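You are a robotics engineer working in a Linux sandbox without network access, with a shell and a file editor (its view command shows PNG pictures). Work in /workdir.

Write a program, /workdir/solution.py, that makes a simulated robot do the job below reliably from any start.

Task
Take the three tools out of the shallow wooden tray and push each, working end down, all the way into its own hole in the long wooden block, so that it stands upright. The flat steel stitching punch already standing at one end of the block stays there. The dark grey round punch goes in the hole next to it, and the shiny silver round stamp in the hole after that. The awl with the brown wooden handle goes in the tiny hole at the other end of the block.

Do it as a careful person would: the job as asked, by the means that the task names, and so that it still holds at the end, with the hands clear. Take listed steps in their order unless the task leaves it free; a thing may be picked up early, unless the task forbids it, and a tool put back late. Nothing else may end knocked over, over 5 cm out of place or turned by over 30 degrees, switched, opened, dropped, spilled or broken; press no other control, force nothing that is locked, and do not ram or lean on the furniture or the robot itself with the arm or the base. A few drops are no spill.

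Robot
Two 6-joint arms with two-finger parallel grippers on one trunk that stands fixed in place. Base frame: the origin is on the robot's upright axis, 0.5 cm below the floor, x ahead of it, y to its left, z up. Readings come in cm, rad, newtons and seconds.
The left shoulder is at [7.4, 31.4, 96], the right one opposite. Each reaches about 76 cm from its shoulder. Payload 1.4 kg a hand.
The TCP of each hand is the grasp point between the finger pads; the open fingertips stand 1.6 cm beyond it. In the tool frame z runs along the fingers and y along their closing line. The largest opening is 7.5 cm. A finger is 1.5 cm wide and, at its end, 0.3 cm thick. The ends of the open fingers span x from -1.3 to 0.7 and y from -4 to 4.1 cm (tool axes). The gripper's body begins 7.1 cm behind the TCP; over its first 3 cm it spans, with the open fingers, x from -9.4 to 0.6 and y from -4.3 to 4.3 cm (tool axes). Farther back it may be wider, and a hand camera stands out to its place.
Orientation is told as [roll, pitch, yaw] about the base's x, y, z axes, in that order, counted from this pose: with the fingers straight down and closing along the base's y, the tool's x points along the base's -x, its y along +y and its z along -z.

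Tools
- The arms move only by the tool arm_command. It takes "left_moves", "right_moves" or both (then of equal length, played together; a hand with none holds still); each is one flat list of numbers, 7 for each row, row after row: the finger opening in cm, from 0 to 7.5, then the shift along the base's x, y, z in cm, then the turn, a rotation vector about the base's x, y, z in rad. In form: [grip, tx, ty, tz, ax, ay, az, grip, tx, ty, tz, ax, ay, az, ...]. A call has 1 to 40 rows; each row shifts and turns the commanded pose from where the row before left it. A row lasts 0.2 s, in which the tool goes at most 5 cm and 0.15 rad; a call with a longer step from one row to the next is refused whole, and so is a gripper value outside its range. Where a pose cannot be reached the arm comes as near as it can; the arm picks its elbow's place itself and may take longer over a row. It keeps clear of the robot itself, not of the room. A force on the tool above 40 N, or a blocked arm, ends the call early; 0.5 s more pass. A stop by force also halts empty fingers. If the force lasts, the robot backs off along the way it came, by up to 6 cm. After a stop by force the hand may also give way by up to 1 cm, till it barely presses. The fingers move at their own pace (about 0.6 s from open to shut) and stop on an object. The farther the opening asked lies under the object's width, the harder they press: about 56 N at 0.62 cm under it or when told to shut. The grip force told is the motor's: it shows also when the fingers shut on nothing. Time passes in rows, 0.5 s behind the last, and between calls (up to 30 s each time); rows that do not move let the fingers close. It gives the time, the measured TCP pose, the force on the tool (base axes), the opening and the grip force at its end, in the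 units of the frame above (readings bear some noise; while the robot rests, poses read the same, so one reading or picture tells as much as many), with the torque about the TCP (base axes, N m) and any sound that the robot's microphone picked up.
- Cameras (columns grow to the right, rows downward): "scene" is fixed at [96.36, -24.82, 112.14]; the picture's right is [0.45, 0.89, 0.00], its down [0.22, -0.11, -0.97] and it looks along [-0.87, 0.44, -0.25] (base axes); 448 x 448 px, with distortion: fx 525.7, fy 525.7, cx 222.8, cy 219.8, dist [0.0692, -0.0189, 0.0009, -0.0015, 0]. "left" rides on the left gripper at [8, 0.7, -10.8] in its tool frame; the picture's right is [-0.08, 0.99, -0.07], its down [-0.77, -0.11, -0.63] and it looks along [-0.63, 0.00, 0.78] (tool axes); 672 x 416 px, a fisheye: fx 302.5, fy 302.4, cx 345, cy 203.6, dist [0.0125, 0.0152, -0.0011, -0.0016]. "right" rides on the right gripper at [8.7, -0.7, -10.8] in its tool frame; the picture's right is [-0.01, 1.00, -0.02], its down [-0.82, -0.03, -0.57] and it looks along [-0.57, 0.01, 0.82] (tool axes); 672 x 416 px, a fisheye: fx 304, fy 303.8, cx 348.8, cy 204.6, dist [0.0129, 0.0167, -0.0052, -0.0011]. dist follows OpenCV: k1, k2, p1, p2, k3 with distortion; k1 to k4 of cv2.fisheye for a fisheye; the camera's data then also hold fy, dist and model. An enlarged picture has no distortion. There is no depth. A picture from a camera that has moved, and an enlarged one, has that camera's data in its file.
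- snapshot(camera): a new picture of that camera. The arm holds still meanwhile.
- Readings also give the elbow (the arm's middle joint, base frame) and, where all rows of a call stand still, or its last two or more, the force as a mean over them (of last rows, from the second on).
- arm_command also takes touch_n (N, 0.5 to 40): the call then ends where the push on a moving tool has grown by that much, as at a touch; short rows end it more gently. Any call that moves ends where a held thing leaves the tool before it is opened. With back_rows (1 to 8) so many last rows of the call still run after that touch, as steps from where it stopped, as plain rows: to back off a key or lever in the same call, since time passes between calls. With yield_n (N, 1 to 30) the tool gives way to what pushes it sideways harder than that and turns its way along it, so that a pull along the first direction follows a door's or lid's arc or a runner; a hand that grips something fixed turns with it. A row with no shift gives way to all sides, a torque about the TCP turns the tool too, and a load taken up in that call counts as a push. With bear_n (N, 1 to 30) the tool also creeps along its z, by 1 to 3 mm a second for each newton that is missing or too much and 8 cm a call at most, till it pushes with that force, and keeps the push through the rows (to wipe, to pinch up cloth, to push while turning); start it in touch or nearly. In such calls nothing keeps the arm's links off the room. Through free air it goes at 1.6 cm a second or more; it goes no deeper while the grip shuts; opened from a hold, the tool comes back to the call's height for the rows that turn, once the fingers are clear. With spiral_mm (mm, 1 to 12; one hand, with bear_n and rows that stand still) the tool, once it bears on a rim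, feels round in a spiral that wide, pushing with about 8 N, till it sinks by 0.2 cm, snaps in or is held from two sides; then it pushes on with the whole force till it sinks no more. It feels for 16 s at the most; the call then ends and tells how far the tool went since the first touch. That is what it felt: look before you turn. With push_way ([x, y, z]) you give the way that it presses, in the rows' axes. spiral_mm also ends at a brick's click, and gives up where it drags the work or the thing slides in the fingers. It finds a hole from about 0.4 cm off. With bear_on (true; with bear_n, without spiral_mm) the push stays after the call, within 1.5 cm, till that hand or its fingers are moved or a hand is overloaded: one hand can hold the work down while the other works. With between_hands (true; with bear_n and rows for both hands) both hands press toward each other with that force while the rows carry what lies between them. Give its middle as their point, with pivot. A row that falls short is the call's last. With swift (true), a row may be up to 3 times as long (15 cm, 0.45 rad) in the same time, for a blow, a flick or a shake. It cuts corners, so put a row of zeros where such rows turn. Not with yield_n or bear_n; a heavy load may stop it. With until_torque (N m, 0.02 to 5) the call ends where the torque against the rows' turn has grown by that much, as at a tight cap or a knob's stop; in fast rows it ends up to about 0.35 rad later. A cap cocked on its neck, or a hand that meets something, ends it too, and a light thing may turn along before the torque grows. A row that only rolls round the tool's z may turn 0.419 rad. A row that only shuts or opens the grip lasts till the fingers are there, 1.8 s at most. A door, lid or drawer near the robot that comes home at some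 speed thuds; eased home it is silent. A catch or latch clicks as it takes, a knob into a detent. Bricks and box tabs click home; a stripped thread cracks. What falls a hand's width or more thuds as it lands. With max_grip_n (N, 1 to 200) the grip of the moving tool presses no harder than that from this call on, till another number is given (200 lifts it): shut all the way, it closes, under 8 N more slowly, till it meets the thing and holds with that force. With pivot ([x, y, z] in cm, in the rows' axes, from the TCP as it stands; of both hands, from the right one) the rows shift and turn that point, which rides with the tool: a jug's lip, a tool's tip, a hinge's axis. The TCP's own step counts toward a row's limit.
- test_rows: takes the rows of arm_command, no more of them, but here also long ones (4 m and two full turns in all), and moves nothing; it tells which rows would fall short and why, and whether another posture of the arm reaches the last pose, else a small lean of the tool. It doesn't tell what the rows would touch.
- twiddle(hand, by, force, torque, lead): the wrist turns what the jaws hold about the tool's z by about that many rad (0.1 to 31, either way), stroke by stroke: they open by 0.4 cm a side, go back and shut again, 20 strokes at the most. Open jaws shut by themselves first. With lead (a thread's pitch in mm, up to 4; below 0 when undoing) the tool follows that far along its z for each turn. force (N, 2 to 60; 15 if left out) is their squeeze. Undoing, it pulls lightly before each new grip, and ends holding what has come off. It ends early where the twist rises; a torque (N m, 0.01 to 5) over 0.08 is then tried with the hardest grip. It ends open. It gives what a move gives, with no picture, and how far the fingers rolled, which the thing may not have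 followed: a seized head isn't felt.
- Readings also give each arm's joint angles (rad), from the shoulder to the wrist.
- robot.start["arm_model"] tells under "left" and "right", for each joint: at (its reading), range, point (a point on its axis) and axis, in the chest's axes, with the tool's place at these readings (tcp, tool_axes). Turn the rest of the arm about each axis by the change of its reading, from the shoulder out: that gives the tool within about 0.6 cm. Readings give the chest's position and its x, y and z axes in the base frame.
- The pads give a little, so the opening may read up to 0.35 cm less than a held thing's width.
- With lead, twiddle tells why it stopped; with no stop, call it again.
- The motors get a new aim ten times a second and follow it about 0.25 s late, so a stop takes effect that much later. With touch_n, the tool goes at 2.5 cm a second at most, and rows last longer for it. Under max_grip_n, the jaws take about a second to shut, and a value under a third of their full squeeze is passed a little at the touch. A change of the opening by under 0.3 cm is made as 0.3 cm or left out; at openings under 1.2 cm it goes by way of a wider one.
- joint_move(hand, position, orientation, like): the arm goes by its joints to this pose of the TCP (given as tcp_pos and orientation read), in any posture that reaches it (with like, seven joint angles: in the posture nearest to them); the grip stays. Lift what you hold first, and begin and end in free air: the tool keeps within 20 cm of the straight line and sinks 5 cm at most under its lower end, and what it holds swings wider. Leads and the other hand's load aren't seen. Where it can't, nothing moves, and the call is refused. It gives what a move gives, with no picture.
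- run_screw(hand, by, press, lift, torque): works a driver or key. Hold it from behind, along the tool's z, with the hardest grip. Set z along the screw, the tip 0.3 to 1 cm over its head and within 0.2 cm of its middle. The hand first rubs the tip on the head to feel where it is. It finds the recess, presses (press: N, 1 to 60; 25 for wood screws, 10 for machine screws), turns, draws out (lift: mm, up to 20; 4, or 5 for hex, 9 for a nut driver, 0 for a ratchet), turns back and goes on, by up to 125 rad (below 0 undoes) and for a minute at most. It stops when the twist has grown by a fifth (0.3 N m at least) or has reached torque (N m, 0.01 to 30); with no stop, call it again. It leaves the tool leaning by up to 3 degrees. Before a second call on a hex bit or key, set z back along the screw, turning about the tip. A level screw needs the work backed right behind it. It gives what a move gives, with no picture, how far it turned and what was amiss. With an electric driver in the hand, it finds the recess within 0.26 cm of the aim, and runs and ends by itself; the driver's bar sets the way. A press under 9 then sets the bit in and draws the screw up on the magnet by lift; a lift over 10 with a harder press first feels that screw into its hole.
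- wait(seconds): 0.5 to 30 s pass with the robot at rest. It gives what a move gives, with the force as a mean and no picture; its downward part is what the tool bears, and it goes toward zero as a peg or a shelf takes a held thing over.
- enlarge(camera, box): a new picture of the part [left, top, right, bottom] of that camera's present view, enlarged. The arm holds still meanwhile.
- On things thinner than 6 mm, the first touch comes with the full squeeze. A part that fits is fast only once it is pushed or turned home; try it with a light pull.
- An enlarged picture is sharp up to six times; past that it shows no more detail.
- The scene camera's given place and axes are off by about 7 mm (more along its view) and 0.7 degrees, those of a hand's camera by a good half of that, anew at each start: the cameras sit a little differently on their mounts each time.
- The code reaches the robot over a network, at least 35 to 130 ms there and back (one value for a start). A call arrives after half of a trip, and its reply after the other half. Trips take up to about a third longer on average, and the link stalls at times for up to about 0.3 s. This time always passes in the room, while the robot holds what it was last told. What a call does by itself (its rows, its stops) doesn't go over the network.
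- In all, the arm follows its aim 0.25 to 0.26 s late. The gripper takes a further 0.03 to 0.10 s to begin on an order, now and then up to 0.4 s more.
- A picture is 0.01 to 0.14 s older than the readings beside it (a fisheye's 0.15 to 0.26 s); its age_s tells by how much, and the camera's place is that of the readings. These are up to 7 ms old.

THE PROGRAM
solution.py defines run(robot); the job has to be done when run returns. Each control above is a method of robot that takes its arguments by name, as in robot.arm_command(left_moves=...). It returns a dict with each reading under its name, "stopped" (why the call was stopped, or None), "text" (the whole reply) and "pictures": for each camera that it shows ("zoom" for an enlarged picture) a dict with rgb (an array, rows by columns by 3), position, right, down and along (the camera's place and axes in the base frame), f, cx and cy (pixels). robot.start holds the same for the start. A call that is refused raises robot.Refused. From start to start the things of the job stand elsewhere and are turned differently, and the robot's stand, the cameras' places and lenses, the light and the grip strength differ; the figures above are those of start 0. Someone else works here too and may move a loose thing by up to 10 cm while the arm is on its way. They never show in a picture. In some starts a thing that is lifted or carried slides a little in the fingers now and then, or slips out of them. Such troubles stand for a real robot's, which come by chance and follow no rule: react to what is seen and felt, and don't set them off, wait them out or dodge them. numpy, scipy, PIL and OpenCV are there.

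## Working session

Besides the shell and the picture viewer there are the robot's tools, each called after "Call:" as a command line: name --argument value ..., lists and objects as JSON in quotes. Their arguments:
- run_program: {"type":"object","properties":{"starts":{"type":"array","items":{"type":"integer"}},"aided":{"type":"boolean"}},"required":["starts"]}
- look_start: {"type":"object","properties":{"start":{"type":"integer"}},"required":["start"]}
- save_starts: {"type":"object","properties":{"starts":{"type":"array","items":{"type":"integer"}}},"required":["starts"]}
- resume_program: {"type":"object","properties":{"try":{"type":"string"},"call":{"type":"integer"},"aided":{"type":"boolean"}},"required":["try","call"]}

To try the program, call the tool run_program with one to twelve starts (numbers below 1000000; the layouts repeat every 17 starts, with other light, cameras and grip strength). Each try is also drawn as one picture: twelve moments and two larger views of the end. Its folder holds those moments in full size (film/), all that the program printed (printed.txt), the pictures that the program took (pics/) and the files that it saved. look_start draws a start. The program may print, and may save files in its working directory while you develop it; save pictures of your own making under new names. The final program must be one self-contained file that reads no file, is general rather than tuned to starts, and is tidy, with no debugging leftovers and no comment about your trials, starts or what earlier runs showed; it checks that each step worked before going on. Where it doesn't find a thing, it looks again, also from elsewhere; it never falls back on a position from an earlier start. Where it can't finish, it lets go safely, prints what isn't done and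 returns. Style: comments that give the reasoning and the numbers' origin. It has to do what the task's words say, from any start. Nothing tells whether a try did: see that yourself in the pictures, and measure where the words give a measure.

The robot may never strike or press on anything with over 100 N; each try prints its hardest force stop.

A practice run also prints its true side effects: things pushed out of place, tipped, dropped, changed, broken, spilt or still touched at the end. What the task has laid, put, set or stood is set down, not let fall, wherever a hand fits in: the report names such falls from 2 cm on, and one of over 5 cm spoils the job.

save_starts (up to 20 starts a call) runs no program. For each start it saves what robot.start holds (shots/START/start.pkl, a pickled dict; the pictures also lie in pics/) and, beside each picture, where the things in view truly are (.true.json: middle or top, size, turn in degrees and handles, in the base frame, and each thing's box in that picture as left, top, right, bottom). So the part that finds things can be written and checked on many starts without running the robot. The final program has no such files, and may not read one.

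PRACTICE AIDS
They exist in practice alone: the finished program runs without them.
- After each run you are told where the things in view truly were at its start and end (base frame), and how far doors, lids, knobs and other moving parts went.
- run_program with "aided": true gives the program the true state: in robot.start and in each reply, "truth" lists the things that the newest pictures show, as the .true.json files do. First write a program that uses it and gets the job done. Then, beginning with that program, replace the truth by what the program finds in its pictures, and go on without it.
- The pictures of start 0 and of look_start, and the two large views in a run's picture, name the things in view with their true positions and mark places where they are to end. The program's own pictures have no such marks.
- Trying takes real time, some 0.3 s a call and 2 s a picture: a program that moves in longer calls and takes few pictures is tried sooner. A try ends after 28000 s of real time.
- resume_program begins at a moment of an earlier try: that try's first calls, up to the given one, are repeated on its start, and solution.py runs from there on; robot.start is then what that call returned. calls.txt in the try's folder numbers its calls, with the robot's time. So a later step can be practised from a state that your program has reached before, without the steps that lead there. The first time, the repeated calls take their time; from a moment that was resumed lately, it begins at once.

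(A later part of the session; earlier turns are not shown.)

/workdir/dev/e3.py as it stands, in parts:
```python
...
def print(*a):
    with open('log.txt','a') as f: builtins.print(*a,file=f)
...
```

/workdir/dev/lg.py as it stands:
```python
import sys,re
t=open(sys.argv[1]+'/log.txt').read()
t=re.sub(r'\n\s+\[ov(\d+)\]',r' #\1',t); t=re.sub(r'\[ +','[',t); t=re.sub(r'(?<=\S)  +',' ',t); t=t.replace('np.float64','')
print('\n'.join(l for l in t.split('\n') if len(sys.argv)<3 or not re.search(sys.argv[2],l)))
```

```bash
cd /workdir && cat src/c_vision.py
```

```text
# -------------------------------------------------------------------- vision

class View:
    """An enlarged picture (so without distortion) with its camera and its edges."""

    def __init__(self, picture, shift=0.0):
        self.rgb = np.asarray(picture["rgb"], np.float32)
        self.eye = np.asarray(picture["position"], float) + shift
        self.axes = frame(picture["right"], np.asarray(picture["along"], float))
        self.f = picture["f"]
        self.centre = np.array([picture["cx"], picture["cy"]])
        self.size = np.array(self.rgb.shape[1::-1])
        self._find_edges()

    def _find_edges(self):
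        """Colour edges to a fraction of a pixel. Their weight levels off at a few
        times the picture's own grain: the outline of the mirror-like stamp against
        wood is faint, and has to count as much as the highlights inside it."""
        smooth = cv2.GaussianBlur(self.rgb, (0, 0), 0.8)
        gx, gy = (cv2.Scharr(smooth, cv2.CV_32F, *d) / 32 for d in ((1, 0), (0, 1)))
        xx, yy, xy = (gx * gx).sum(2), (gy * gy).sum(2), (gx * gy).sum(2)
        size = np.sqrt((xx + yy + np.hypot(xx - yy, 2 * xy)) / 2)
        angle = np.arctan2(*(cv2.GaussianBlur(a, (0, 0), 0.8) for a in (2 * xy, xx - yy))) / 2
        nx, ny = np.cos(angle), np.sin(angle)
        v, u = np.indices(size.shape, np.float32)
        before, after = (cv2.remap(size, u + k * nx, v + k * ny, cv2.INTER_LINEAR) for k in (-1, 1))
        grain = max(np.percentile(size, 35), 0.5)
        # Sharpening leaves a faint echo beside each strong edge; drop those.
        strongest = cv2.dilate(size, np.ones((5, 5), np.uint8))
        ridge = (size >= before) & (size > after) & (size > 2.5 * grain) & (size > 0.2 * strongest)
        size, before, after = size[ridge], before[ridge], after[ridge]
        normal = np.column_stack([nx[ridge], ny[ridge]])
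        offset = (after - before) / (2 * (2 * size - before - after))
        lighter = gx[ridge].sum(1) * normal[:, 0] + gy[ridge].sum(1) * normal[:, 1]
        self.edges = np.column_stack([u[ridge], v[ridge]]) + normal * offset[:, None]
        self.normals = np.where(lighter[:, None] < 0, -normal, normal)   # dark to light
        self.weights = size ** 2 / (size ** 2 + (4 * grain) ** 2)
        self.tree = cKDTree(self.edges)

    def pixels(self, points):
        local = (np.asarray(points, float) - self.eye) @ self.axes
        return self.centre + self.f * local[..., :2] / np.maximum(local[..., 2:], 0.1)

    def on_plane(self, pixels, plane):
        """Where these pixels' rays meet the xy plane of the pose `plane`, in its frame."""
        rays = np.column_stack([(pixels - self.centre) / self.f, np.ones(len(pixels))])
        rays = rays @ self.axes.T @ plane[1]
        eye = placed(inverse(plane), self.eye)
        far = -eye[2] / np.where(np.abs(rays[:, 2:]) < 1e-6, 1e-6, rays[:, 2:])
        return eye[:2] + rays[:, :2] * np.where(far > 0, far, 1e4)

    def inside(self, pixels):
        return np.all((pixels > 2) & (pixels < self.size - 3), axis=-1)

    def colours(self, points):
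        at = np.clip(self.pixels(points).round(), 0, self.size - 1).astype(int)
        return self.rgb[at[..., 1], at[..., 0]] + 5     # so that ratios of near black stay sane

    def drawn(self, pose, points, tangents):
        """An outline's pixels and its normals in the picture."""
        pixels = self.pixels(placed(pose, points))
        way = unit(self.pixels(placed(pose, points + 0.01 * tangents)) - pixels)
        return pixels, np.column_stack([-way[:, 1], way[:, 0]])

    def outline(self, shape, pose, step, part):
        return shape.outline(placed(inverse(pose), self.eye), step, part)

    def pull(self, pixels, normals, blur, signed):
        """For each outline point: how far along its normal the best edge near it
        lies (pixels), and how well that edge backs it (0 to 1)."""
        far, near = self.tree.query(pixels, k=10, distance_upper_bound=2.5 * blur + 1)
        found = np.isfinite(far)
        near = np.where(found, near, 0)
        offset = np.einsum("nki,ni->nk", self.edges[near] - pixels[:, None], normals)
        agree = np.einsum("nki,ni->nk", self.normals[near], normals)
        agree = np.clip(((agree if signed else np.abs(agree)) - 0.85) / 0.12, 0, 1)
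        backing = found * agree * self.weights[near] * np.exp(-0.5 * (offset / blur) ** 2)
        best = np.arange(len(pixels)), backing.argmax(1)
        return offset[best], backing[best]

    def support(self, shape, pose, part=None):
        """The share of an outline that has an edge within about a pixel."""
        drawn = self.drawn(pose, *self.outline(shape, pose, 0.08, part))
        return float(self.pull(*drawn, 1.2, shape.signed)[1].mean())

    def cuts(self, tool, pose, stations, aside=0.0, margin=0.6):
        """Colours across a tool at these stations: five on it, one on either side."""
        side = unit(np.cross(pose[1][:, 0], pose[0] - self.eye))
        middle, width = tool.at(pose, stations) + aside * side, tool.radius(stations)[:, None] * side
        return (self.colours([middle + k * width for k in (-.6, -.3, 0, .3, .6)]),
                self.colours([middle + k * (width + margin * side) for k in (-1, 1)]))

    def contrast(self, tool, pose, stations):
        """How clearly the tool differs there from both its sides (0 to 1). Wood grain
        changes a colour by a tenth or so."""
        own, beside = (np.log(colours) for colours in self.cuts(tool, pose, stations))
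        change = np.abs(own - beside[:, None]).max(-1).min(0).mean(0)
        return change ** 2 / (change ** 2 + 0.2 ** 2)


class Chart:
    """A view's edges, cast on a plane and sorted by direction, so that an outline
    can be tried at all shifts within `reach` of the plane's origin at once."""

    WAYS = 24

    def __init__(self, view, plane, reach, margin, cell, signed):
        self.view, self.plane, self.cell = view, plane, cell
        self.ways = self.WAYS if signed else self.WAYS // 2
        self.reach = np.ceil(np.broadcast_to(reach, 2) / cell).astype(int)
        self.shifts = cell * (np.dstack(np.indices(2 * self.reach + 1)) - self.reach) @ plane[1][:, :2].T
        self.margin = int(margin / cell)
        size = 2 * (self.reach + self.margin) + 1
        places, ways = self._cast(view.edges, view.normals)
        cells = (places / cell).round().astype(int) + size // 2
        on = np.all((cells >= 0) & (cells < size), axis=1)
        cells, ways, weights = cells[on], ways[on], view.weights[on]
        maps = np.zeros((self.ways, *size), np.float32)
        for step in (-1, 0, 1):
            way = ways.round() + step
            share = weights * np.clip(1.7 - np.abs(way - ways), 0, 1)
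            np.maximum.at(maps, (way.astype(int) % self.ways, *cells.T), share)
        spread = np.ones((3, 3), np.uint8)
        for layer in maps:
            wide = cv2.dilate(layer, spread)
            layer[:] = np.maximum(np.maximum(layer, 0.9 * wide), 0.5 * cv2.dilate(wide, spread))
            layer -= 0.5 * cv2.blur(layer, (21, 21))    # clutter backs any outline a little
        self.windows = np.lib.stride_tricks.sliding_window_view(
            (100 * maps).astype(np.int8), 2 * self.reach + 1, axis=(1, 2))

    def _cast(self, pixels, normals):
        places = self.view.on_plane(pixels, self.plane)
        way = self.view.on_plane(pixels + normals[:, ::-1] * [0.5, -0.5], self.plane) - places
        return places, np.arctan2(way[:, 1], way[:, 0]) * self.WAYS / (2 * np.pi)

    def scores(self, shape, pose, part=None, scale=1.0):
        """How well the shape's outline is backed at each shift from this pose."""
        outline = self.view.outline(shape, pose, 3 * self.cell, part)
        places, ways = self._cast(*self.view.drawn(pose, *outline))
        cells = np.clip((scale * places / self.cell).round().astype(int) + self.margin, 0, 2 * self.margin)
        hits = self.windows[ways.round().astype(int) % self.ways, cells[:, 0], cells[:, 1]]
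        return hits.sum(0, dtype=np.int16).astype(np.float32) / (100 * len(hits))

    def peak(self, scores):
        """The best score and its shift in the base frame."""
        at = np.unravel_index(scores.argmax(), scores.shape)
        return float(scores[at]), self.shifts[at]

    def peaks(self, scores, way, count):
        """The cells of the best scores that lie side by side across this direction:
        the tray's rim, beside a tool, may well score higher than the tool."""
        scores, aside = scores.copy(), self.shifts @ unit(np.cross(way, self.plane[1][:, 2]))
        for _ in range(count):
            at = np.unravel_index(scores.argmax(), scores.shape)
            if scores[at] > -1:
                yield at
                scores[np.abs(aside - aside[at]) < 1.6] = -1


def fit(shape, pose, sights, slack=1.0, tilt=0.1, blurs=(3, 2, 2, 1.5, 1.5, 1, 1, 1)):
    """Draw a pose onto the edges of one or more views (Gauss-Newton).

    A sight is (view, link, part): link leads from the pose's frame to the view's.
    slack (cm) and tilt (rad) tell how far off the pose may be; they decide what the
    pictures leave open. Outline points count as good to a pixel: single ones are
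    better, but their errors are not independent."""
    prior = np.diag(1 / np.r_[slack * np.ones(3), tilt * np.ones(3)] ** 2)
    moved, pivot = np.zeros(6), None
    for blur in blurs:
        matrix, vector = prior.copy(), -prior @ moved
        for view, link, part in sights:
            seen = compose(link, pose)
            points, tangents = view.outline(shape, seen, 0.08, part)
            pivot = points.mean(0) if pivot is None else pivot
            pixels, normals = view.drawn(seen, points, tangents)
            offset, backing = view.pull(pixels, normals, blur, shape.signed)
            # Pixels along the normal for each cm that a point moves, in the shape's axes.
            slope = np.column_stack([((view.pixels(placed(seen, points + 0.01 * e)) - pixels) * normals).sum(1)
                                     for e in np.eye(3)]) / 0.01
            rows = np.hstack([slope, np.cross(points - pivot, slope)])
            matrix += rows.T @ (rows * backing[:, None])
            vector += rows.T @ (offset * backing)
        step = np.linalg.solve(matrix, vector)
        moved += step
        turn = rot(step[3:])
        pose = compose(pose, (pivot + step[:3] - turn @ pivot, turn))
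    return pose


SAME = (np.zeros(3), np.eye(3))


def seek(view, shape, pose, part, reach, swing, depth):
    """The best backed poses near a guess, shifted across the line of sight by up to
    `reach` and turned about it by up to `swing`, at each of some distances up to
    `depth` nearer or farther."""
    points = placed(pose, view.outline(shape, pose, 0.3, part)[0])
    middle = (points.min(0) + points.max(0)) / 2
    size, distance = np.linalg.norm(points - middle, axis=1).max(), np.linalg.norm(view.eye - middle)
    toward = (view.eye - middle) / distance
    cell = max(2 * distance / view.f, reach / 50)
    chart = Chart(view, (middle, frame(across(view.axes[:, 0], toward), toward)), reach, 1.5 * size, cell, shape.signed)

    def steps(limit, cells):
        step = cells * cell / size
        return step * np.arange(-round(limit / step), round(limit / step) + 1)

    turns = [turned_about(pose, middle, angle * toward) for angle in steps(swing, 2.5)]
    for scale in 1 + steps(depth / distance, 1.7):
        scores = np.array([chart.scores(shape, turned, part, scale) for turned in turns])
        for at in chart.peaks(scores.max(0), pose[1][:, 0], 1 + (reach > 1.5)):
            place, axes = turns[scores[:, at[0], at[1]].argmax()]
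            yield place - middle + view.eye + (middle + chart.shifts[at] - view.eye) / scale, axes


def backing(tool, pose, sights):
    return np.mean([view.support(tool, compose(link, pose), part) for view, link, part in sights])


def ending(tool, pose, sights):
    """How clearly the tool's body stops where its ends should be (up to 1)."""
    near = np.linspace(0.05, 1.2, 8)
    steps = [view.contrast(tool, compose(link, pose), end + inward * np.r_[near, -near]) @ np.repeat([1, -1], 8) / 8
             for view, link, part in sights for end, inward in ((0, 1), (tool.length, -1))
             if not part or part[0] <= end <= part[1]]
    return sum(steps) / (2 * len(sights))


def merit(tool, pose, sights):
    """A shaft's long sides back its outline wherever that is slid to, and the streaks
    mirrored in the stamp back one that is too small. So the ends count as well."""
    return backing(tool, pose, sights) + ending(tool, pose, sights) / 2


def settle(tool, pose, view, part=None):
    """Fit a tool to one view without changing its distance."""
    facing = pose[0], frame(pose[1][:, 0], view.eye - pose[0])
    return fit(tool, facing, [(view, SAME, part)], (0.3, 0.3, 1e-3), 0.03)


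def match(tool, guess, view, part, reach, depth):
    """A tool's best pose in one view, up to `reach` beside a guess and `depth` before or behind it."""
    near = seek(view, tool, guess, part, reach, min(8 * reach, 16) * DEG, depth)
    return max((settle(tool, pose, view, part) for pose in near),
               key=lambda pose: merit(tool, pose, [(view, SAME, part)]))


def slid(tool, pose, sights, reach):
    """The best pose along the tool's own axis."""
    return max((backed(pose, [s, 0, 0]) for s in np.arange(-reach, reach + 0.01, 0.05)),
               key=lambda pose: merit(tool, pose, sights))


def locate(tool, pose, sights, reach, slide):
    """A tool's pose, up to `reach` beside a guess and `slide` along it.

    One view tells well only the plane through its camera and the tool's axis: a
    shaft's width is too poor a measure of its distance. So the guess is moved no
    more than it takes to lie in that plane; with two views, to where the planes
    meet. A second round sets the outline again, now that its size is right."""
    for reach, slide in ((reach, slide), (0.25, min(slide, 0.5))):
        normals, misses = [], []
        for view, link, part in sights:
            guess = compose(link, pose)
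            seen = match(tool, guess, view, part, reach, reach / 2 + 1.2 * (not part))
            normal = unit(np.cross(seen[0] - view.eye, seen[1][:, 0]))
            normals.append(normal @ guess[1][:, 1:])
            misses.append((view.eye - tool.ends(guess)) @ normal)
        moves = np.linalg.lstsq(np.array(normals), np.array(misses), rcond=0.05)[0]
        tip, rear = tool.ends(pose) + (pose[1][:, 1:] @ moves).T
        pose = slid(tool, (tip, frame(rear - tip, pose[1][:, 2])), sights, slide)
    return pose


def farther(tool, pose, view, by):
    return shifted(pose, by * unit(tool.middle(pose) - view.eye))


def sized(tool, pose, sights, doubt):
    """The merit and the pose at the distance that suits the tool's size in these
    views. The given distance may well be off by `doubt`, so that much costs little."""
    found = []
    for by in np.linspace(-2 * doubt, 2 * doubt, 2 * round(10 * doubt) + 1):
        poses = [settle(tool, slid(tool, farther(tool, pose, sight[0], by), [sight], 0.6), sight[0])
                 for sight in sights]
        merits = [merit(tool, one, [sight]) for one, sight in zip(poses, sights)]
        shift = np.mean([tool.middle(one) for one in poses], axis=0) - tool.middle(pose)
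        found.append((np.mean(merits) - 0.036 * (by / doubt) ** 2, shifted(pose, shift)))
    return max(found, key=first)


def survey(tool, guess, sights, reach, doubt):
    """The merit and the pose of a tool up to `reach` from a guess, in views from one
    hand. They are off alike, so it is enough that it is found in one of them. Its
    long sides are easily found; its ends are sought from several places along them."""
    found, steps = [], min(int(reach), 3)
    for sight in sights:
        view, line = sight[0], locate(tool, guess, [sight], reach, reach)
        near = (match(tool, backed(line, [s, 0, 0]), view, None, 0.6, 2 * doubt) for s in range(-steps, steps + 1))
        pose = max(near, key=lambda pose: merit(tool, pose, [sight]))
        # Back to the line's distance: what the size tells is weighed afterwards.
        toward, middle = across(line[0] - view.eye, line[1][:, 0]), tool.middle(pose)
        pose = farther(tool, pose, view, (line[0] - middle) @ toward / (unit(middle - view.eye) @ toward))
        found.append(sized(tool, locate(tool, pose, sights, 1.0, 0.3), sights, doubt))
    score, (tip, axes) = max(found, key=first)
    return score, (tip, frame(axes[:, 0], guess[1][:, 2]))      # not spun, so a grasp planned on it holds


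def pointing(view, tool, pose):
    """How well the shape of the working end alone is backed: the shaft fits either way round."""
    return max(view.support(tool, backed(pose, [s, 0, 0]), (0, 2.2)) for s in np.linspace(-0.3, 0.3, 13))


def looks_like(view, tool, pose):
    """Tell the tools from other things and from each other by comparing colours, which
    holds in any light. The awl's brass collar is 14 to 20 degrees yellower in hue than
    its handle. A steel tool is a narrow grey strip, with far more blue for its red than
    the wood on both sides; the stamp is as light as that wood, the punch half as light."""
    def hue(colours):
        red, green, blue = colours.T
        return np.median(np.arctan2(3 ** 0.5 * (green - blue), 2 * red - green - blue))

    def grey(colours):
        return colours[..., 2] / colours[..., 0]

    def greyer(cut):
        return np.median(grey(cut[0])) / np.percentile(grey(cut[1]), 30, axis=1).max()

    if tool is AWL:
        own, beside = view.cuts(tool, pose, np.linspace(6, 9.5, 15))
        near_side = shifted(pose, 0.4 * unit(across(view.eye - pose[0], pose[1][:, 0])))
        collar = view.cuts(tool, near_side, np.linspace(4.6, 5.3, 5))[0]
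        looks_like.last = float(round(greyer((own, beside)), 2)), float(round((hue(collar) - hue(own)) / DEG))  # DEV
        return greyer((own, beside)) < 1.05 and 9 * DEG < hue(collar) - hue(own) < 30 * DEG
    # From afar the outline may have settled half on the shadow, so look a little to the sides.
    own, beside = cut = max((view.cuts(tool, pose, np.linspace(1, 7.5, 25), aside, 0.3)
                             for aside in np.linspace(-0.45, 0.45, 7)), key=greyer)
    light = np.median(own[..., 0]) / np.median(beside[..., 0], axis=1).max()
    looks_like.last = round(float(greyer(cut)), 2), round(float(light), 2)  # DEV
    return greyer(cut) > 1.22 and np.median(grey(own)) < 1.35 and (light > 0.72) == (tool is STAMP)


def may_stand(view, tool, pose, block):
    """Whether what seems to lie in this pose may really stand in one of the holes."""
    sight = unit(tool.middle(pose) - view.eye)
    misses = np.cross(placed(block, Block.PLACES + 4 * UP) - view.eye, sight)
    return abs(unit(np.cross(sight, pose[1][:, 0]))[2]) < 0.15 and np.linalg.norm(misses, axis=1).min() < 3


def find_lying(view, tool, middle, reach, cell, block):
    """The pose of a tool that lies within `reach` of this place of its middle, if there is one."""
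    chart, sights = Chart(view, (middle, np.eye(3)), reach, 7.5, cell, False), [(view, SAME, None)]
    tried, poses = [], []
    for angle in np.linspace(0, 2 * np.pi, int(14 / cell), endpoint=False):    # a cell and a bit at the ends
        pose = middle - tool.length / 2 * heading(angle), frame(heading(angle), UP)
        scores = chart.scores(tool, pose)
        tried += [(scores[at], shifted(pose, chart.shifts[at])) for at in chart.peaks(scores, heading(angle), 4)]
    for score, pose in sorted(tried, key=first, reverse=True):
        alike = [other for other in poses if other[1][:, 0] @ pose[1][:, 0] > 0.95
                 and abs((tool.middle(pose) - other[0]) @ other[1][:, 1]) < 1.2]
        if score > 0.25 and not alike and len(poses) < 14:
            poses.append(pose)
    poses = [match(tool, pose, view, None, 0.8, 3) for pose in poses]      # it may lie on something
    found = [(merit(tool, pose, sights), pose) for pose in poses
             if looks_like(view, tool, pose) and not may_stand(view, tool, pose, block)
             and (tool is AWL or ending(tool, pose, sights) > 0.2)]      # a mere edge has no ends
    log('    lying', tool.name, *[(round(m, 2), tool.middle(p).round(1)) for m, p in sorted(found, key=first)[::-1][:2]])
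    pose = max([(0.72, None)] + found, key=first)[1]
    if not pose:
        return None
    # Partly hidden, it seems smaller and so farther than it is; but it is no lower than the bench.
    sight, lowest = tool.middle(pose) - view.eye, block[0][2] - Block.SIZE[2] + tool.radii.max()
    return shifted(pose, sight * max(lowest - tool.middle(pose)[2], 0) / sight[2])


def find_block(view, middle, reach, angles):
    """The block's support and its pose, sought within `reach` of this middle.

    Each opening is sought by itself; then the four are put together in a row, with
    some give, since the plane's height and tilt are only roughly known. A row that
    is one hole off scores nearly as well, so the best few are all fitted."""
    cell = max(0.04, np.max(reach) / 350)
    chart = Chart(view, (middle, np.eye(3)), np.asarray(reach) + 8.0, 1.5, cell, True)
    places, give, apart = Block.PLACES[:, 0], int(0.22 / cell), int(1 / cell)

    def around(at, cells):
        return tuple(slice(max(k - cells, 0), max(k + cells + 1, 0)) for k in at)

    def fitted(cells, maps):
        spots, trust = [], []
        for at, scores in zip(cells, maps):
            near = np.zeros_like(scores)
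            near[around(at, give + 1)] = 1
            score, shift = chart.peak(near * scores)
            spots.append(middle + shift)
            trust.append(max(score - 0.2, 1e-3))
        way, centre = np.polyfit(places, np.array(spots), 1, w=trust)
        scale = np.clip(np.linalg.norm(way), 0.85, 1.15)    # a row that seems too long is nearer than the plane
        pose = view.eye + (centre - view.eye) / scale, frame(heading(azimuth(way)), UP)
        pose = fit(BLOCK, pose, [(view, SAME, Block.EXACT)], blurs=(4, 3, 2, 1.5, 1, 1, 0.7, 0.7))
        return view.support(BLOCK, pose, Block.EXACT), pose

    rows = []
    for group in np.array_split(angles, int(np.ptp(angles) / (30 * DEG)) + 1):
        axes = frame(heading(group.mean()), UP)
        maps = [chart.scores(BLOCK, (middle - x * axes[:, 0], axes), [i]) for i, x in enumerate(places)]
        loose = [cv2.dilate(m, np.ones((2 * give + 1,) * 2, np.uint8))[::2, ::2] for m in maps]
        for angle, scale in itertools.product(group, np.arange(0.88, 1.13, 0.03)):
            steps = (scale * places[:, None] * heading(angle)[:2] / (2 * cell)).round().astype(int)
            total = sum(np.roll(m, -step, (0, 1)) for m, step in zip(loose, steps))
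            for _ in range(2):
                at = np.unravel_index(total.argmax(), total.shape)
                rows.append((total[at], 2 * (steps + at), maps))
                total[around(at, apart)] = -1
    found = []
    while rows and len(found) < 4:
        _, cells, maps = max(rows, key=first)
        found.append(fitted(cells, maps))
        rows = [row for row in rows if np.abs(row[1] - cells).max() > 2 * apart]
    return max(found, key=first)
```

```bash
cd /workdir && python dev/lg.py runs/019_start219 'travel|posts|block ' | head -70; cat dev/st.py | head -40
```

```text
calibrate 0.75 [-0.55 -0.09 0.11]
calibrate 0.86 [-0.11 0.04 0.35]
===== awl 4.6
block? [48. -13. 80.] 0.99 [53.14 -28. 83.33] [-0.01 -0.01 1. ]
    lying awl
    lying awl
    lying awl ((1.04), array([46.2, -5.7, 81.3]))
  grasp left 5.1 (1, 25) 0 0.68
  examine [(15, 45)] 0.28
    lying awl ((0.88), array([46. , -5.1, 81.7]))
measure [(0.84), (0.37)] [(1.61), (0.52)] [46.27 -4.05 81.34] [-0.36 0.2 0.61] [0.22 -0.98 0.03] [6.18 0.49 1.62] [(0.8399999737739563, 15.0), (0.6499999761581421, 14.0)] #001 #002
  grasp left 5.1 (1, 25) 0 0.72
measure [(1.02)] [(1.9)] [46.34 -4.33 81.86] [-0.49 0.02 -0.34] [0.19 -0.98 0.08] [0.57 -2.52 1.33] [(0.6200000047683716, 16.0), (0.7300000190734863, 15.0)] #003 #004
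  grasp left 5.1 (1, 25) 0 0.68
glance 1.02 [-0.17 -0.15 0.05] [0.08 1.07 0.21] #005
down [-0.31 0.16 -0.24] [-7.4, 5.8, 0.4]
  take left 0.0 [-2.6, 2.2, 2.0] [2.6, 0.4, 1.4]
glance 0.85 [-0.53 0.54 0.2 ] [-1.05 -0.21 -2.84] #006
down [-0.29 0.21 -0.54] [-5.8, 4.3, 0.8]
  take left 0.0 [-4.9, 4.2, 1.8] [3.4, -0.3, 0.5]
glance 0.81 [-0.29 0.52 0.1 ] [-1.33 0.25 -3.85] #007
down [-0.49 0.26 -0.84] [-6.9, 5.5, 1.5]
  take left 0.0 [-3.5, 2.9, 2.0] [2.7, 0.5, 1.0]
glance 0.61 [-1.05 0.23 0.4 ] [3.18 1.17 8.61] #008
down [-0.35 0.25 -0.56] [-5.4, 5.6, -0.6]
  take left 0.0 [-1.5, 2.8, 3.2] [2.7, 0.3, 0.7]
TROUBLE 45 100.2 the fingers do not get hold of the awl
    lying awl
    lying awl
    lying awl ((0.87), array([50.9, -3.7, 80.1]))
  grasp left 5.1 (1, 25) 0 0.43
  examine [(0, 45)] 0.49
    lying awl ((0.98), array([50.1, -6. , 81.1]))
measure [(0.9), (0.49)] [(1.76), (0.7)] [49.5 -4.81 81.51] [0.28 0.41 -0.65] [0.15 -0.99 0.06] [-2.9 0.24 -0.75] [(0.8700000047683716, 14.0), (0.8500000238418579, 14.0)] #009 #010
  grasp left 5.1 (1, 25) 0 0.33
measure [(1.0)] [(1.89)] [49.51 -5.15 81.77] [-0.41 -0.04 -0.1 ] [0.15 -0.99 0.07] [0.12 -0.92 0.31] [(1.25, 16.0), (0.9800000190734863, 15.0)] #011 #012
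  grasp left 5.1 (1, 25) 0 0.29
glance 1.05 [-0.07 -0.11 -0.12] [0.09 1.01 0.26] #013
down [-0.27 -0.04 -0.17] [4.9, -3.8, 0.7]
  take left 1.25 [-4.4, 3.6, 0.5] [3.1, -0.6, 1.5]
  handover [45.14 2.79 91.44] [0.22 -0.84 0.5 ] 0.59 1.2 6 [-0.45 0.66 1.23 0.77 -0.82 0.67] [0.26 0.37 1.83 0.14 0.69 0.89]
measure [(0.96), (0.46)] [(1.77), (0.71)] [45.98 -0.95 93.94] [0.37 0.2 0.31] [0.22 -0.84 0.5 ] [0.06 -0.2 -0.04] [] #014 #015
glance 0.85 [0.1 -0.17 -0.21] [-0.18 3.3 0.09] #016
  take right 2.72 [4.8, -2.3, 0.4] [-5.0, -0.4, -0.3]
block? [52.95 -28.18 79.31] 1.0 [52.96 -28.52 83.7 ] [-0.01 -0.01 1. ]
  insertion right 0.3 0.0 9.75
  observer (65, 20, 36)
sight [0.1 0.06 3.1 ] [0.02 0. 1. ] [0.8, 0.78] moved [-0.39 0.16 0.28] #017 #018
    pad [9.46 0.53 -0.05]
  steer 1
sight [-0.07 -0.15 1.01] [0.01 -0.01 1. ] [0.61, 0.74] moved [0.01 -0.02 -0.04] #019 #020
    pad [9.5 0.55 -0.1 ]
  steer 1
sight [0.02 -0.06 0.42] [0. -0. 1.] [0.66, 0.74] moved [0.03 0.04 -0.04] #021 #022
    pad [9.54 0.56 -0.13]
  steer -1
sight [-0.05 -0.13 -1.03] [0.01 0. 1. ] [0.66, 0.74] moved [-0.08 -0.05 -0.01] #023 #024
    pad [9.54 0.53 -0.1 ]
  steer -4 [-3.7, 1.5, 2.0]
sight [0.01 0.05 -3.1 ] [-0. -0.03 1. ] [0.69, 0.76] moved [0.04 0.04 -0.01] #025 #026
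    pad [9.56 0.45 -0.1 ]
sight [0.22 0.18 -3.2 ] [-0.11 -0.1 0.99] [0.59, 0.69] moved [0.22 0.18 -1.2 ] #027 #028
===== round stamp 255.0
    lying round stamp ((1.03), array([45.1, -1.4, 83.9])) ((0.91), array([46.4, -1.1, 81.4]))
  grasp left 3.5 (-1, -20) 0 0.62
  examine [(-90, 45)] 0.31
    lying round stamp ((0.99), array([45.9, -2.5, 81.7])) ((0.97), array([45.8, -2.2, 82.1]))
measure [(0.91), (0.95)] [(1.38), (1.74)] [46.7 -3.39 80.73] [-0.46 1.08 1.24] [-0.99 0.14 0.02] [-169.78 -34.41 41.06] [(1.81, 0.88), (1.87, 0.87)] #029 #030
  grasp left 3.5 (-1, -20) 0 0.47
measure [(1.04)] [(1.83)] [46.62 -2.87 80.82] [0.11 0.51 -0.15] [-0.99 0.12 -0.01] [-0.54 -1.78 -1.39] [(1.65, 1.03), (1.98, 1.09)] #031 #032
# compact per-run statistics
import sys,glob,re
import numpy as np
for d in sorted(sum([glob.glob(f'/workdir/runs/{r}_start*') for r in sys.argv[1:]],[]),key=lambda d:(d.split('_')[0],int(d.split('start')[1]))):
    try: t=open(d+'/log.txt').read().replace('np.float64','')
    except Exception: continue
    print(d.split('/')[-1],'cal',re.findall(r'calibrate (\S+)',t),re.findall(r'END.*',t))
    for part in t.split('=====')[1:]:
        o=[part.split('\n')[0].split()[-2][:5].ljust(5)]; S=[]
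        for l in part.split('\n'):
            n=[float(x) for x in re.findall(r'-?\d+\.?\d*',l)]; l=l.strip()
            if l.startswith('measure'): k=l.split(']')[0].count(',')+1; o.append(f'M{max(n[:k]):.2f}'.replace('0.','.')+(f'{n[2]-n[3]:+.1f}'.replace('0.','.') if k>1 else ''))
            elif l.startswith('glance'): o.append(f'G{n[0]:.2f}'.replace('0.','.'))
            elif l.startswith('down'): o.append(f'd{n[2]:.1f}')
            elif l.startswith('take'): o.append(f'{l[5].upper()}{n[0]:.2f}')
            elif l.startswith('steer'): o.append('h' if n[0]>0 else 'i' if n[0]>-2 else 'P')
            elif l.startswith('sight'): S.append(n)
            elif l.startswith('inspect'): o.append(f'I{n[0]:.2f}'.replace('0.','.'))
            elif l.startswith('lay'): o.append('LAY')
            elif l.startswith('TROUBLE'): o.append('<<'+l.split()[1]+' '+re.sub(r'\b(the|round|is|it|was|has|where)\b ?','',' '.join(l.split()[3:]))[:38]+'>>')
            elif l.startswith('!!'): o.append('{'+('slip' if 'left the tool' in l else l[3:150])+'}')
        B=[float(x) for x in re.findall(r'  block \w+ (\S+)',part)]
        if S: S0=np.array([s[:8] for s in S]); o.append(f'| S{S0[:,6:8].mean(1).min():.2f} B{min(B):.2f} z{S0[-1,2]:.1f} lean{np.degrees(np.hypot(*S0[-1,3:5])):.0f}')
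        print('   ',re.sub(r'(?<=[hiP]) (?=[hiP]\b)','',' '.join(o)))
```

```bash
cd /workdir && python dev/mont.py 3 420 019:219:o004 019:219:o005 019:219:o006 019:219:o007 019:219:o008 019:219:o013; ls runs/019_start219 | head -30; python - <<'E'
import json
for l in open('/workdir/runs/019_start219/rec.txt'):
    d=json.loads(l)
    if 18<=d['n']<=46 or 60<=d['n']<=68: print(d['n'],d['call'],d['time_s'],d['left_tcp_pos'],d['left_orientation'],d['left_finger_gap'],d['left_wrist_force'])
E
```

```text
calls.txt
film
film.png
fits.txt
log.txt
ov001.jpg
ov002.jpg
ov003.jpg
ov004.jpg
ov005.jpg
ov006.jpg
ov007.jpg
ov008.jpg
ov009.jpg
ov010.jpg
ov011.jpg
ov012.jpg
ov013.jpg
ov014.jpg
ov015.jpg
ov016.jpg
ov017.jpg
ov018.jpg
ov019.jpg
ov020.jpg
ov021.jpg
ov022.jpg
ov023.jpg
ov024.jpg
ov025.jpg
18 enlarge 37.1 [38.09, -7.18, 89.8] [-0.051, -0.461, 0.334] 7.5 [-2.4, 2.8, -0.3]
19 arm_command 39.6 [43.12, -5.65, 94.59] [-0.045, -0.464, 0.333] 7.5 [-7.1, 6.5, -2.8]
20 enlarge 39.6 [43.12, -5.65, 94.59] [-0.045, -0.464, 0.333] 7.5 [-7.1, 6.5, -2.8]
21 arm_command 54.5 [40.94, -2.28, 87.19] [0.0, -0.423, -1.349] 7.5 [3.0, -3.2, -0.1]
22 arm_command 56.0 [42.28, -2.23, 87.77] [0.004, -0.441, -1.356] 7.5 [-3.5, 0.7, 1.1]
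23 enlarge 56.0 [42.28, -2.23, 87.77] [0.004, -0.441, -1.356] 7.5 [-3.5, 0.7, 1.1]
24 arm_command 58.4 [49.05, -0.52, 87.54] [0.007, -0.442, -1.358] 7.5 [-8.6, 4.2, -1.3]
25 enlarge 58.4 [49.05, -0.52, 87.54] [0.007, -0.442, -1.358] 7.5 [-8.6, 4.2, -1.3]
26 arm_command 68.4 [46.01, -2.53, 85.28] [-0.016, -0.429, -1.372] 2.6 [6.2, -4.0, 0.6]
27 enlarge 68.4 [46.01, -2.53, 85.28] [-0.016, -0.429, -1.372] 2.6 [6.2, -4.0, 0.6]
28 arm_command 72.8 [46.39, -4.49, 82.93] [0.009, -0.424, -1.391] 2.6 [-7.4, 5.8, 0.4]
29 arm_command 74.1 [46.79, -4.81, 83.96] [0.025, -0.447, -1.398] 0.0 [-2.6, 2.2, 2.0]
30 arm_command 75.1 [46.66, -4.63, 83.24] [0.018, -0.431, -1.393] 2.6 [2.3, -0.6, 1.7]
31 arm_command 76.8 [45.61, -2.97, 85.33] [-0.007, -0.412, -1.386] 2.0 [7.6, -7.6, -0.8]
32 enlarge 76.8 [45.61, -2.97, 85.33] [-0.007, -0.412, -1.386] 2.0 [7.6, -7.6, -0.8]
33 arm_command 81.1 [47.04, -4.79, 83.22] [0.0, -0.422, -1.335] 2.0 [-5.8, 4.3, 0.8]
34 arm_command 82.1 [47.37, -5.03, 83.87] [0.014, -0.438, -1.339] 0.0 [-4.9, 4.2, 1.8]
35 arm_command 84.0 [47.47, -4.93, 83.93] [0.016, -0.44, -1.337] 2.0 [0.1, 0.1, 0.0]
36 arm_command 85.5 [46.33, -3.22, 84.91] [-0.024, -0.394, -1.33] 2.0 [2.0, -1.4, -2.7]
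37 enlarge 85.5 [46.33, -3.22, 84.91] [-0.024, -0.394, -1.33] 2.0 [2.0, -1.4, -2.7]
38 arm_command 89.4 [48.01, -4.9, 83.59] [0.0, -0.429, -1.263] 2.0 [-6.9, 5.5, 1.5]
39 arm_command 90.5 [48.19, -5.01, 83.88] [0.005, -0.437, -1.258] 0.0 [-3.5, 2.9, 2.0]
40 arm_command 92.4 [48.32, -4.93, 83.98] [0.009, -0.438, -1.256] 2.0 [0.4, -0.1, 0.4]
41 arm_command 94.0 [46.47, -3.52, 85.73] [-0.017, -0.408, -1.26] 2.0 [7.0, -4.3, -1.5]
42 enlarge 94.0 [46.47, -3.52, 85.73] [-0.017, -0.408, -1.26] 2.0 [7.0, -4.3, -1.5]
43 arm_command 98.1 [47.89, -6.11, 83.33] [0.005, -0.406, -1.419] 2.0 [-5.4, 5.6, -0.6]
44 arm_command 99.2 [48.2, -6.22, 84.25] [0.023, -0.422, -1.424] 0.0 [-1.5, 2.8, 3.2]
45 arm_command 100.2 [47.97, -6.3, 83.94] [0.007, -0.421, -1.426] 2.0 [4.3, -2.9, 5.0]
46 arm_command 103.1 [46.55, -2.22, 88.48] [-0.007, -0.407, -1.258] 2.0 [5.0, -4.5, -0.3]
60 enlarge 130.7 [46.4, -5.54, 93.52] [-0.054, -0.462, 0.079] 7.48 [-5.7, 5.5, -2.8]
61 arm_command 145.2 [42.33, -2.99, 87.33] [0.0, -0.426, -1.417] 7.48 [4.9, -4.6, 0.8]
62 arm_command 146.7 [43.62, -3.11, 88.06] [0.007, -0.44, -1.419] 7.48 [-5.8, 3.5, -0.1]
63 enlarge 146.7 [43.62, -3.11, 88.06] [0.007, -0.44, -1.419] 7.48 [-5.8, 3.5, -0.1]
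64 arm_command 149.1 [50.68, -1.73, 87.67] [0.003, -0.442, -1.424] 7.48 [-9.2, 4.3, -2.3]
65 enlarge 149.1 [50.68, -1.73, 87.67] [0.003, -0.442, -1.424] 7.48 [-9.2, 4.3, -2.3]
66 arm_command 157.9 [49.34, -3.38, 85.44] [-0.009, -0.433, -1.419] 2.6 [8.2, -4.4, 0.3]
67 enlarge 157.9 [49.34, -3.38, 85.44] [-0.009, -0.433, -1.419] 2.6 [8.2, -4.4, 0.3]
68 arm_command 162.2 [49.35, -5.15, 82.87] [0.006, -0.422, -1.429] 2.6 [4.9, -3.8, 0.7]
```

View /workdir/dev/m.png

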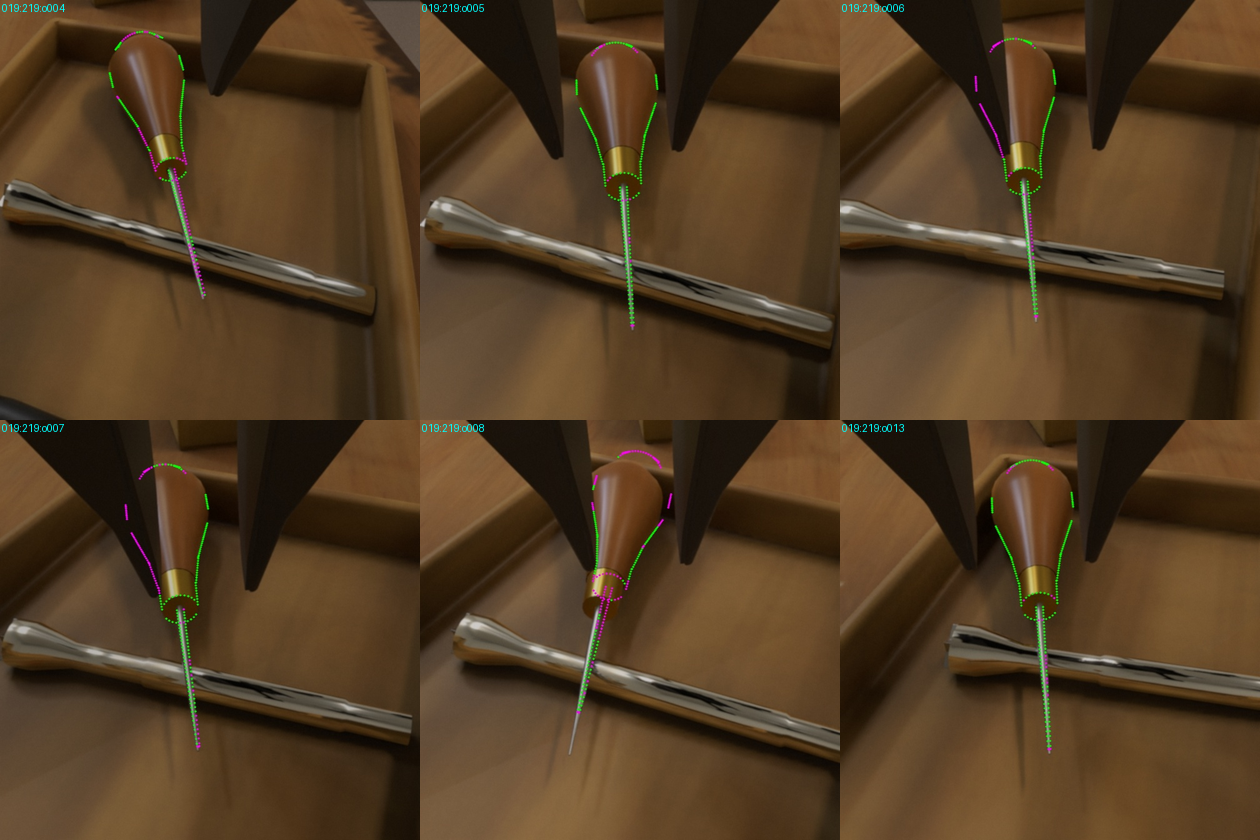

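```bash
cd /workdir && for s in 219 220; do python dev/lg.py runs/019_start$s 'block |sight|pad|steer' | awk '/===== round punch/{f=1} f' | cut -c1-260 | head -32; echo; done
```

```text
===== round punch 460.6
  travel left 0 0 7.67 16.26 4.77 35
  travel right 1 0 0.99 16.44 0.71 23
    lying round punch ((1.21), array([47.2, 6.1, 81.3])) ((1.02), array([47.3, 6. , 81.4]))
  grasp left 3.5 (-1, -10) 0 0.52
  examine [(-90, 45)] 0.37
  travel left 0 0 16.18 6.67 3.67 24
    lying round punch ((1.2), array([46.9, 4.4, 81.5])) ((1.14), array([46.8, 4.1, 80.8]))
  posts [array([3.2, 0.8, 1.1]), array([-3.2, -0.8, -1.1])] [2.5, 2.5]
  travel left 0 0 6.54 4.51 1.51 4
measure [(1.2), (0.91)] [(2.01), (1.34)] [47. 4.37 81.56] [-0.07 0.08 -0.03] [-0.98 0.22 -0.02] [-1.44 -0.35 -0.54] [(2.06, 0.42), (2.01, 0.38)] #052 #053
  grasp left 3.5 (-1, -15) 0 0.66
  posts [array([0. , 3.5, 0. ]), array([-0. , -3.5, -0. ])] [2.5, 2.5]
  travel left 0 0 2.01 3.56 0.33 21
   !! 190 None ['left hand out of reach, approached as far as the arm can: row 5 (row 5: the arm would meet the other arm; short by 1.1 cm and 0.0 rad)']
TROUBLE 190 505.9 the left arm was stopped on its way
  travel right 0 0 1.84 15.48 0.45 19
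  travel left 0 0 3.59 17.84 1.02 10
    lying round punch ((1.26), array([48.3, 4.1, 78.8])) ((1.08), array([48.1, 4.1, 78.8]))
  grasp left 3.5 (-1, -15) 0 0.68
  examine [(75, 85)] 0.25
  travel left 0 0 18.08 7.36 4.36 22
    lying round punch ((1.24), array([46.7, 4.6, 81.2])) ((0.92), array([46.9, 4.5, 81.2]))
  posts [array([-3.3, -0.1, -1.1]), array([3.3, 0.1, 1.1])] [2.5, 2.5]
  travel left 0 0 7.0 8.32 4.14 5
measure [(1.21), (0.91)] [(2.08), (1.23)] [46.79 4.27 80.82] [0.16 -0.1 0.45] [-0.97 0.22 -0. ] [-2.68 -0.08 -0.48] [(2.07, 0.37), (2.25, 0.39)] #054 #055
  grasp left 3.5 (-1, -10) 0 0.5
  posts [array([0. , 3.5, 0. ]), array([-0. , -3.5, -0. ])] [2.5, 2.5]
  travel left 0 0 7.99 2.85 0.29 25
measure [(1.24)] [(2.15)] [47.33 4.43 80.55] [-0.44 0.27 0.36] [-0.97 0.23 0.01] [0.02 0.46 0.1 ] [(1.78, 0.4), (2.29, 0.44)] #056 #057
  grasp left 3.5 (-1, -10) 0 0.48
glance 1.19 [-0.29 0.31 0.05] [-0.05 0.32 -0.29] #058

===== round punch 610.1
  travel left 0 0 8.35 15.86 5.48 29
  travel right 0 0 1.67 12.77 0.3 12
    lying round punch ((1.24), array([46.6, 7.8, 82.2])) ((1.06), array([46.5, 7.8, 82.2]))
  grasp left 3.5 (-1, -10) 0 0.55
  examine [(-90, 55)] 0.28
  travel left 0 0 16.05 7.31 4.31 24
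    lying round punch ((1.24), array([45.2, 3.4, 81.5])) ((1.14), array([45.3, 3.8, 81.6]))
  posts [array([3.1, 0.7, 1.4]), array([-3.1, -0.7, -1.4])] [2.5, 2.5]
  travel left 0 0 7.32 4.14 1.14 4
measure [(1.1), (0.88)] [(1.97), (1.29)] [45.05 3.08 81.51] [-0.34 -0.24 0.24] [-0.99 0.1 -0.05] [-4.82 -0.92 -2.64] [(1.75, 0.37), (1.76, 0.47)] #056 #057
  grasp left 3.5 (-1, -10) 0 0.52
  posts [array([0.7, 3.6, -1.7]), array([0.7, -3.4, -2. ])] [2.5, 2.5]
  travel left 0 0 1.03 4.14 0.32 21
   !! 225 None ['left hand out of reach, approached as far as the arm can: row 6 (row 6: the arm would meet the other arm; short by 1.0 cm and 0.0 rad)']
measure [(1.25)] [(2.17)] [45.48 2.76 80.62] [-0.29 -0.26 0.97] [-0.99 0.11 -0.06] [0.02 -0.25 0.14] [(1.69, 0.59), (1.85, 0.52)] #058 #059
  grasp left 3.5 (-1, -10) 0 0.52
glance 1.22 [0.24 0.28 -0.01] [-0.03 -0.18 -0.23] #060
down [-0.32 0.01 -0.45] [-5.0, 3.5, 1.8]
  take left 0.9 [-3.6, 1.1, 0.5] [-3.0, -3.5, -3.4]
  handover [49.58 -3.05 93.67] [-0.87 -0. 0.5 ] 0.35 3.24 4 [-0.35 0.92 1.01 0.91 -1.03 -0.89] [0.74 0.03 2.14 0.13 -0.01 -1.65]
  travel left 0 0 1.53 6.51 0.22 20
  posts [array([-0.2, -4.5, 0.1]), array([0.1, 2.5, -0. ])] [2.5, 2.5]
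  travel right 0 0 6.2 4.81 1.07 31
measure [(1.07), (0.79)] [(1.9), (0.97)] [44.95 -1.39 98.74] [-1.34 -2.88 -1.23] [-0.87 -0.07 0.48] [1.6 -1.88 -1.09] [] #061 #062
glance 1.22 [-0.24 0.27 -0.05] [-0.11 -1.68 0.08] #063
  take right 0.9 [4.2, -1.6, -0.7] [-1.3, -1.3, 0.1]
  travel left 0 0 2.31 16.12 0.42 21
  travel right 0 0 11.64 10.48 3.32 36
block? [46.65 -25.49 81.17] 0.94 [47.66 -23.47 83.4 ] [-0.03 -0.06 1. ]
  insertion right 0.3 0.0 8.73
  travel right 2 0 11.84 3.1 0.02 17
```

```bash
cd /workdir && python dev/st.py 019 | cut -c1-420
```

```text
019_start212 cal ['0.82', '0.73'] ["END 722.5 ['awl', 'round stamp', 'round punch']"]
    awl   <<8 no hand gets a close look at awl>> M.86+1.2 M.78 G.82 d-0.0 L1.22 M.82+1.0 G.93 R2.75 hhiP | S0.68 B0.98 z-3.1 lean6
    stamp M.96-.4 M.88 G.94 d-1.2 G.95 d-1.3 L0.65 M1.14+.8 G1.20 R0.58 <<101 right hand got no firm hold of stamp>> M1.16+.8 G1.19 R0.54 <<114 right hand got no firm hold of stamp>> M1.10+1.1 G1.15 R0.61 hhiP | S0.74 B0.85 z-3.1 lean0
    punch M1.11+.8 M1.10 G1.13 d-0.6 L0.82 M1.15+1.0 {slip} <<182 punch slipped out of fingers>> M1.04-.5 M1.06 G.99 d-0.1 R0.88 M1.20+.9 G1.16 L0.92 M.64+.2 G.72 {226 None ['right hand out of reach, approached as far as the arm can: row 4 (row 4: joint 4 at its end (1 is at the shoulder); short by 0.9 cm and } R0.00 <<228 right hand got no firm hold of punch>> {229 None ['right hand out of reach, approached as far a
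019_start213 cal ['0.79', '0.78'] ["END 558.6 ['awl', 'round stamp', 'round punch']"]
    awl   M.85+1.1 M1.09 G1.11 d-0.3 L1.28 M.78+.7 G.88 R2.74 hhhiP | S0.65 B0.97 z-3.1 lean3
    stamp M1.00+.4 M1.06 G.99 d-0.5 L0.64 {slip} <<104 stamp slipped out of fingers>> M.82+.4 M1.04 G.82 d-2.0 G.69 d-0.9 L0.00 G.93 d-0.6 L0.64 M.87+.6 G.65 R0.70 hhiP | S0.69 B0.86 z-3.2 lean0
    punch M1.25+.7 M1.27 G1.02 d-0.3 L0.90 M1.05+1.0 G1.24 R0.92 hiP I.75 I.79 I.97 | S0.84 B0.84 z-3.1 lean0
019_start214 cal ['0.82', '0.87'] ["END 485.1 ['awl', 'round stamp', 'round punch']"]
    awl   M1.00+1.0 M.98 G.98 d-0.2 L1.13 M.78+.6 G.69 R2.70 hiP | S0.61 B0.98 z-3.3 lean9
    stamp M1.21+.7 M1.17 G1.16 d-0.5 L0.67 M.83+.4 G.62 R0.00 <<88 right hand got no firm hold of stamp>> M.78+.4 G.72 R0.67 hhihiP | S0.74 B0.84 z-3.2 lean1
    punch M1.20+.8 M1.21 G1.15 d-0.3 L0.93 M.87+.7 G.71 R0.93 hhiP I.62 I.84 I.97 | S0.87 B0.85 z-3.2 lean1
019_start215 cal ['0.64', '0.82'] ["END 542.0 ['awl', 'round stamp', 'round punch']"]
    awl   M.98+1.1 M.91 G.92 d0.0 L1.22 M.88+1.3 G.90 R2.74 hiP | S0.64 B0.97 z-3.3 lean7
    stamp M1.04+.4 M1.10 G1.10 d-0.3 L0.64 M1.15+.8 G.98 R0.62 hhiP | S0.73 B0.86 z-3.1 lean0
    punch M1.22+.7 M1.28 G1.25 d-0.4 L0.90 {slip} <<134 punch slipped out of fingers>> M1.26+.8 M1.28 G1.26 d-0.5 L0.90 {slip} <<153 punch slipped out of fingers>> M1.12+.5 M1.20 G1.16 d-0.4 L0.90 M1.09+1.0 G1.11 R0.90 hhiP I.73 I.76 I.98 | S0.86 B0.85 z-3.2 lean0
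019_start216 cal ['0.85', '0.81'] ["END 422.1 ['awl', 'round stamp', 'round punch']"]
    awl   M.82+1.0 M.86 G.93 d-0.0 L1.19 M.83+.7 G.78 R2.72 hhiP | S0.62 B0.97 z-3.3 lean1
    stamp M.91+.4 M1.11 G1.08 d-0.5 L0.65 M1.03+.9 G.90 R0.65 hiP | S0.74 B0.85 z-3.2 lean0
    punch M1.13+.6 M1.24 G1.19 d-0.5 L0.92 M.99+.9 G.85 R0.92 hiP I.80 I.77 I.95 | S0.82 B0.83 z-3.2 lean0
019_start217 cal ['0.76', '0.77'] ["END 452.6 ['awl', 'round stamp', 'round punch']"]
    awl   M.94+1.3 M.92 G.94 d-0.2 L1.18 M.61+.5 G.63 R2.74 hhiP | S0.65 B0.96 z-3.3 lean1
    stamp M1.20+.6 M1.18 G1.28 d-0.3 L0.65 M.78+.8 G.73 R0.65 hhhiP | S0.73 B0.85 z-3.2 lean0
    punch M1.24+.9 M1.25 G1.17 d-0.1 L0.91 M1.04+1.2 G1.06 R0.87 hhhiP I.80 I.88 I.98 | S0.84 B0.84 z-3.2 lean0
019_start218 cal ['0.81', '0.86'] ["END 469.2 ['awl', 'round stamp', 'round punch']"]
    awl   M.97+.9 M.88 G1.00 d-0.2 L1.34 M.81+1.1 G.76 R2.71 hiP | S0.65 B0.97 z-3.1 lean6
    stamp M1.04+.5 M1.10 G1.22 d-0.5 L0.65 M.74+.6 G.86 R0.67 hhiP | S0.71 B0.80 z-3.2 lean1
    punch M1.21+.6 M.65 <<127 punch not expected>> M1.18+.5 M1.22 G1.23 d-0.6 L0.90 M1.16+1.3 G1.01 R0.88 hhiP I.80 I.90 I.99 | S0.87 B0.82 z-3.2 lean1
019_start219 cal ['0.75', '0.86'] ["END 656.9 ['awl', 'round stamp', 'round punch']"]
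    awl   M.84+1.1 M1.02 G1.02 d-0.2 L0.00 G.85 d-0.5 L0.00 G.81 d-0.8 L0.00 G.61 d-0.6 L0.00 <<45 fingers do not get hold of awl>> M.90+1.1 M1.00 G1.05 d-0.2 L1.25 M.96+1.1 G.85 R2.72 hhiP | S0.64 B0.96 z-3.2 lean9
    stamp M.95-.4 M1.04 G1.04 d-0.4 L0.64 M1.05+.9 G1.09 R0.49 <<138 right hand got no firm hold of stamp>> M1.04+.9 G1.09 R0.66 hhiP | S0.74 B0.86 z-3.2 lean0
    punch M1.20+.7 {190 None ['left hand out of reach, approached as far as the arm can: row 5 (row 5: the arm would meet the other arm; short by 1.1 cm and 0.0 rad)']} <<190 left arm stopped on its way>> M1.21+.9 M1.24 G1.19 d-0.5 L0.92 M1.12+.8 G1.23 R0.90 hhiP I.72 I.79 I.95 | S0.85 B0.84 z-3.1 lean0
019_start220 cal ['0.81', '0.84'] ["END 746.1 ['awl', 'round stamp', 'round punch']"]
    awl   M.85+.6 M.91 G.86 d0.2 L1.29 M.74+.7 G.93 R2.72 hhiP | S0.66 B0.98 z-3.2 lean3
    stamp M1.05+.4 M1.08 G1.09 d-0.7 L0.64 M.84+.6 G.67 R0.00 <<104 right hand got no firm hold of stamp>> M.82+1.1 G.81 R0.00 <<117 right hand got no firm hold of stamp>> M.77+.9 G.68 R0.00 <<130 right hand got no firm hold of stamp>> M.50-.0 <<138 stamp seems to be held wrong way >> LAY <<148 stamp no longer seen>> M1.09+.6 M1.09 G1.13 d-0.5 L0.64 M.84+1.0 G1.08 R0.56 <<179 right hand got no firm hold of stamp>> M.
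    punch M1.10+.7 {225 None ['left hand out of reach, approached as far as the arm can: row 6 (row 6: the arm would meet the other arm; short by 1.0 cm and 0.0 rad)']} M1.25 G1.22 d-0.5 L0.90 M1.07+.9 G1.22 R0.90 hhiP I.57 I.82 I.98 | S0.89 B0.85 z-3.2 lean0
```

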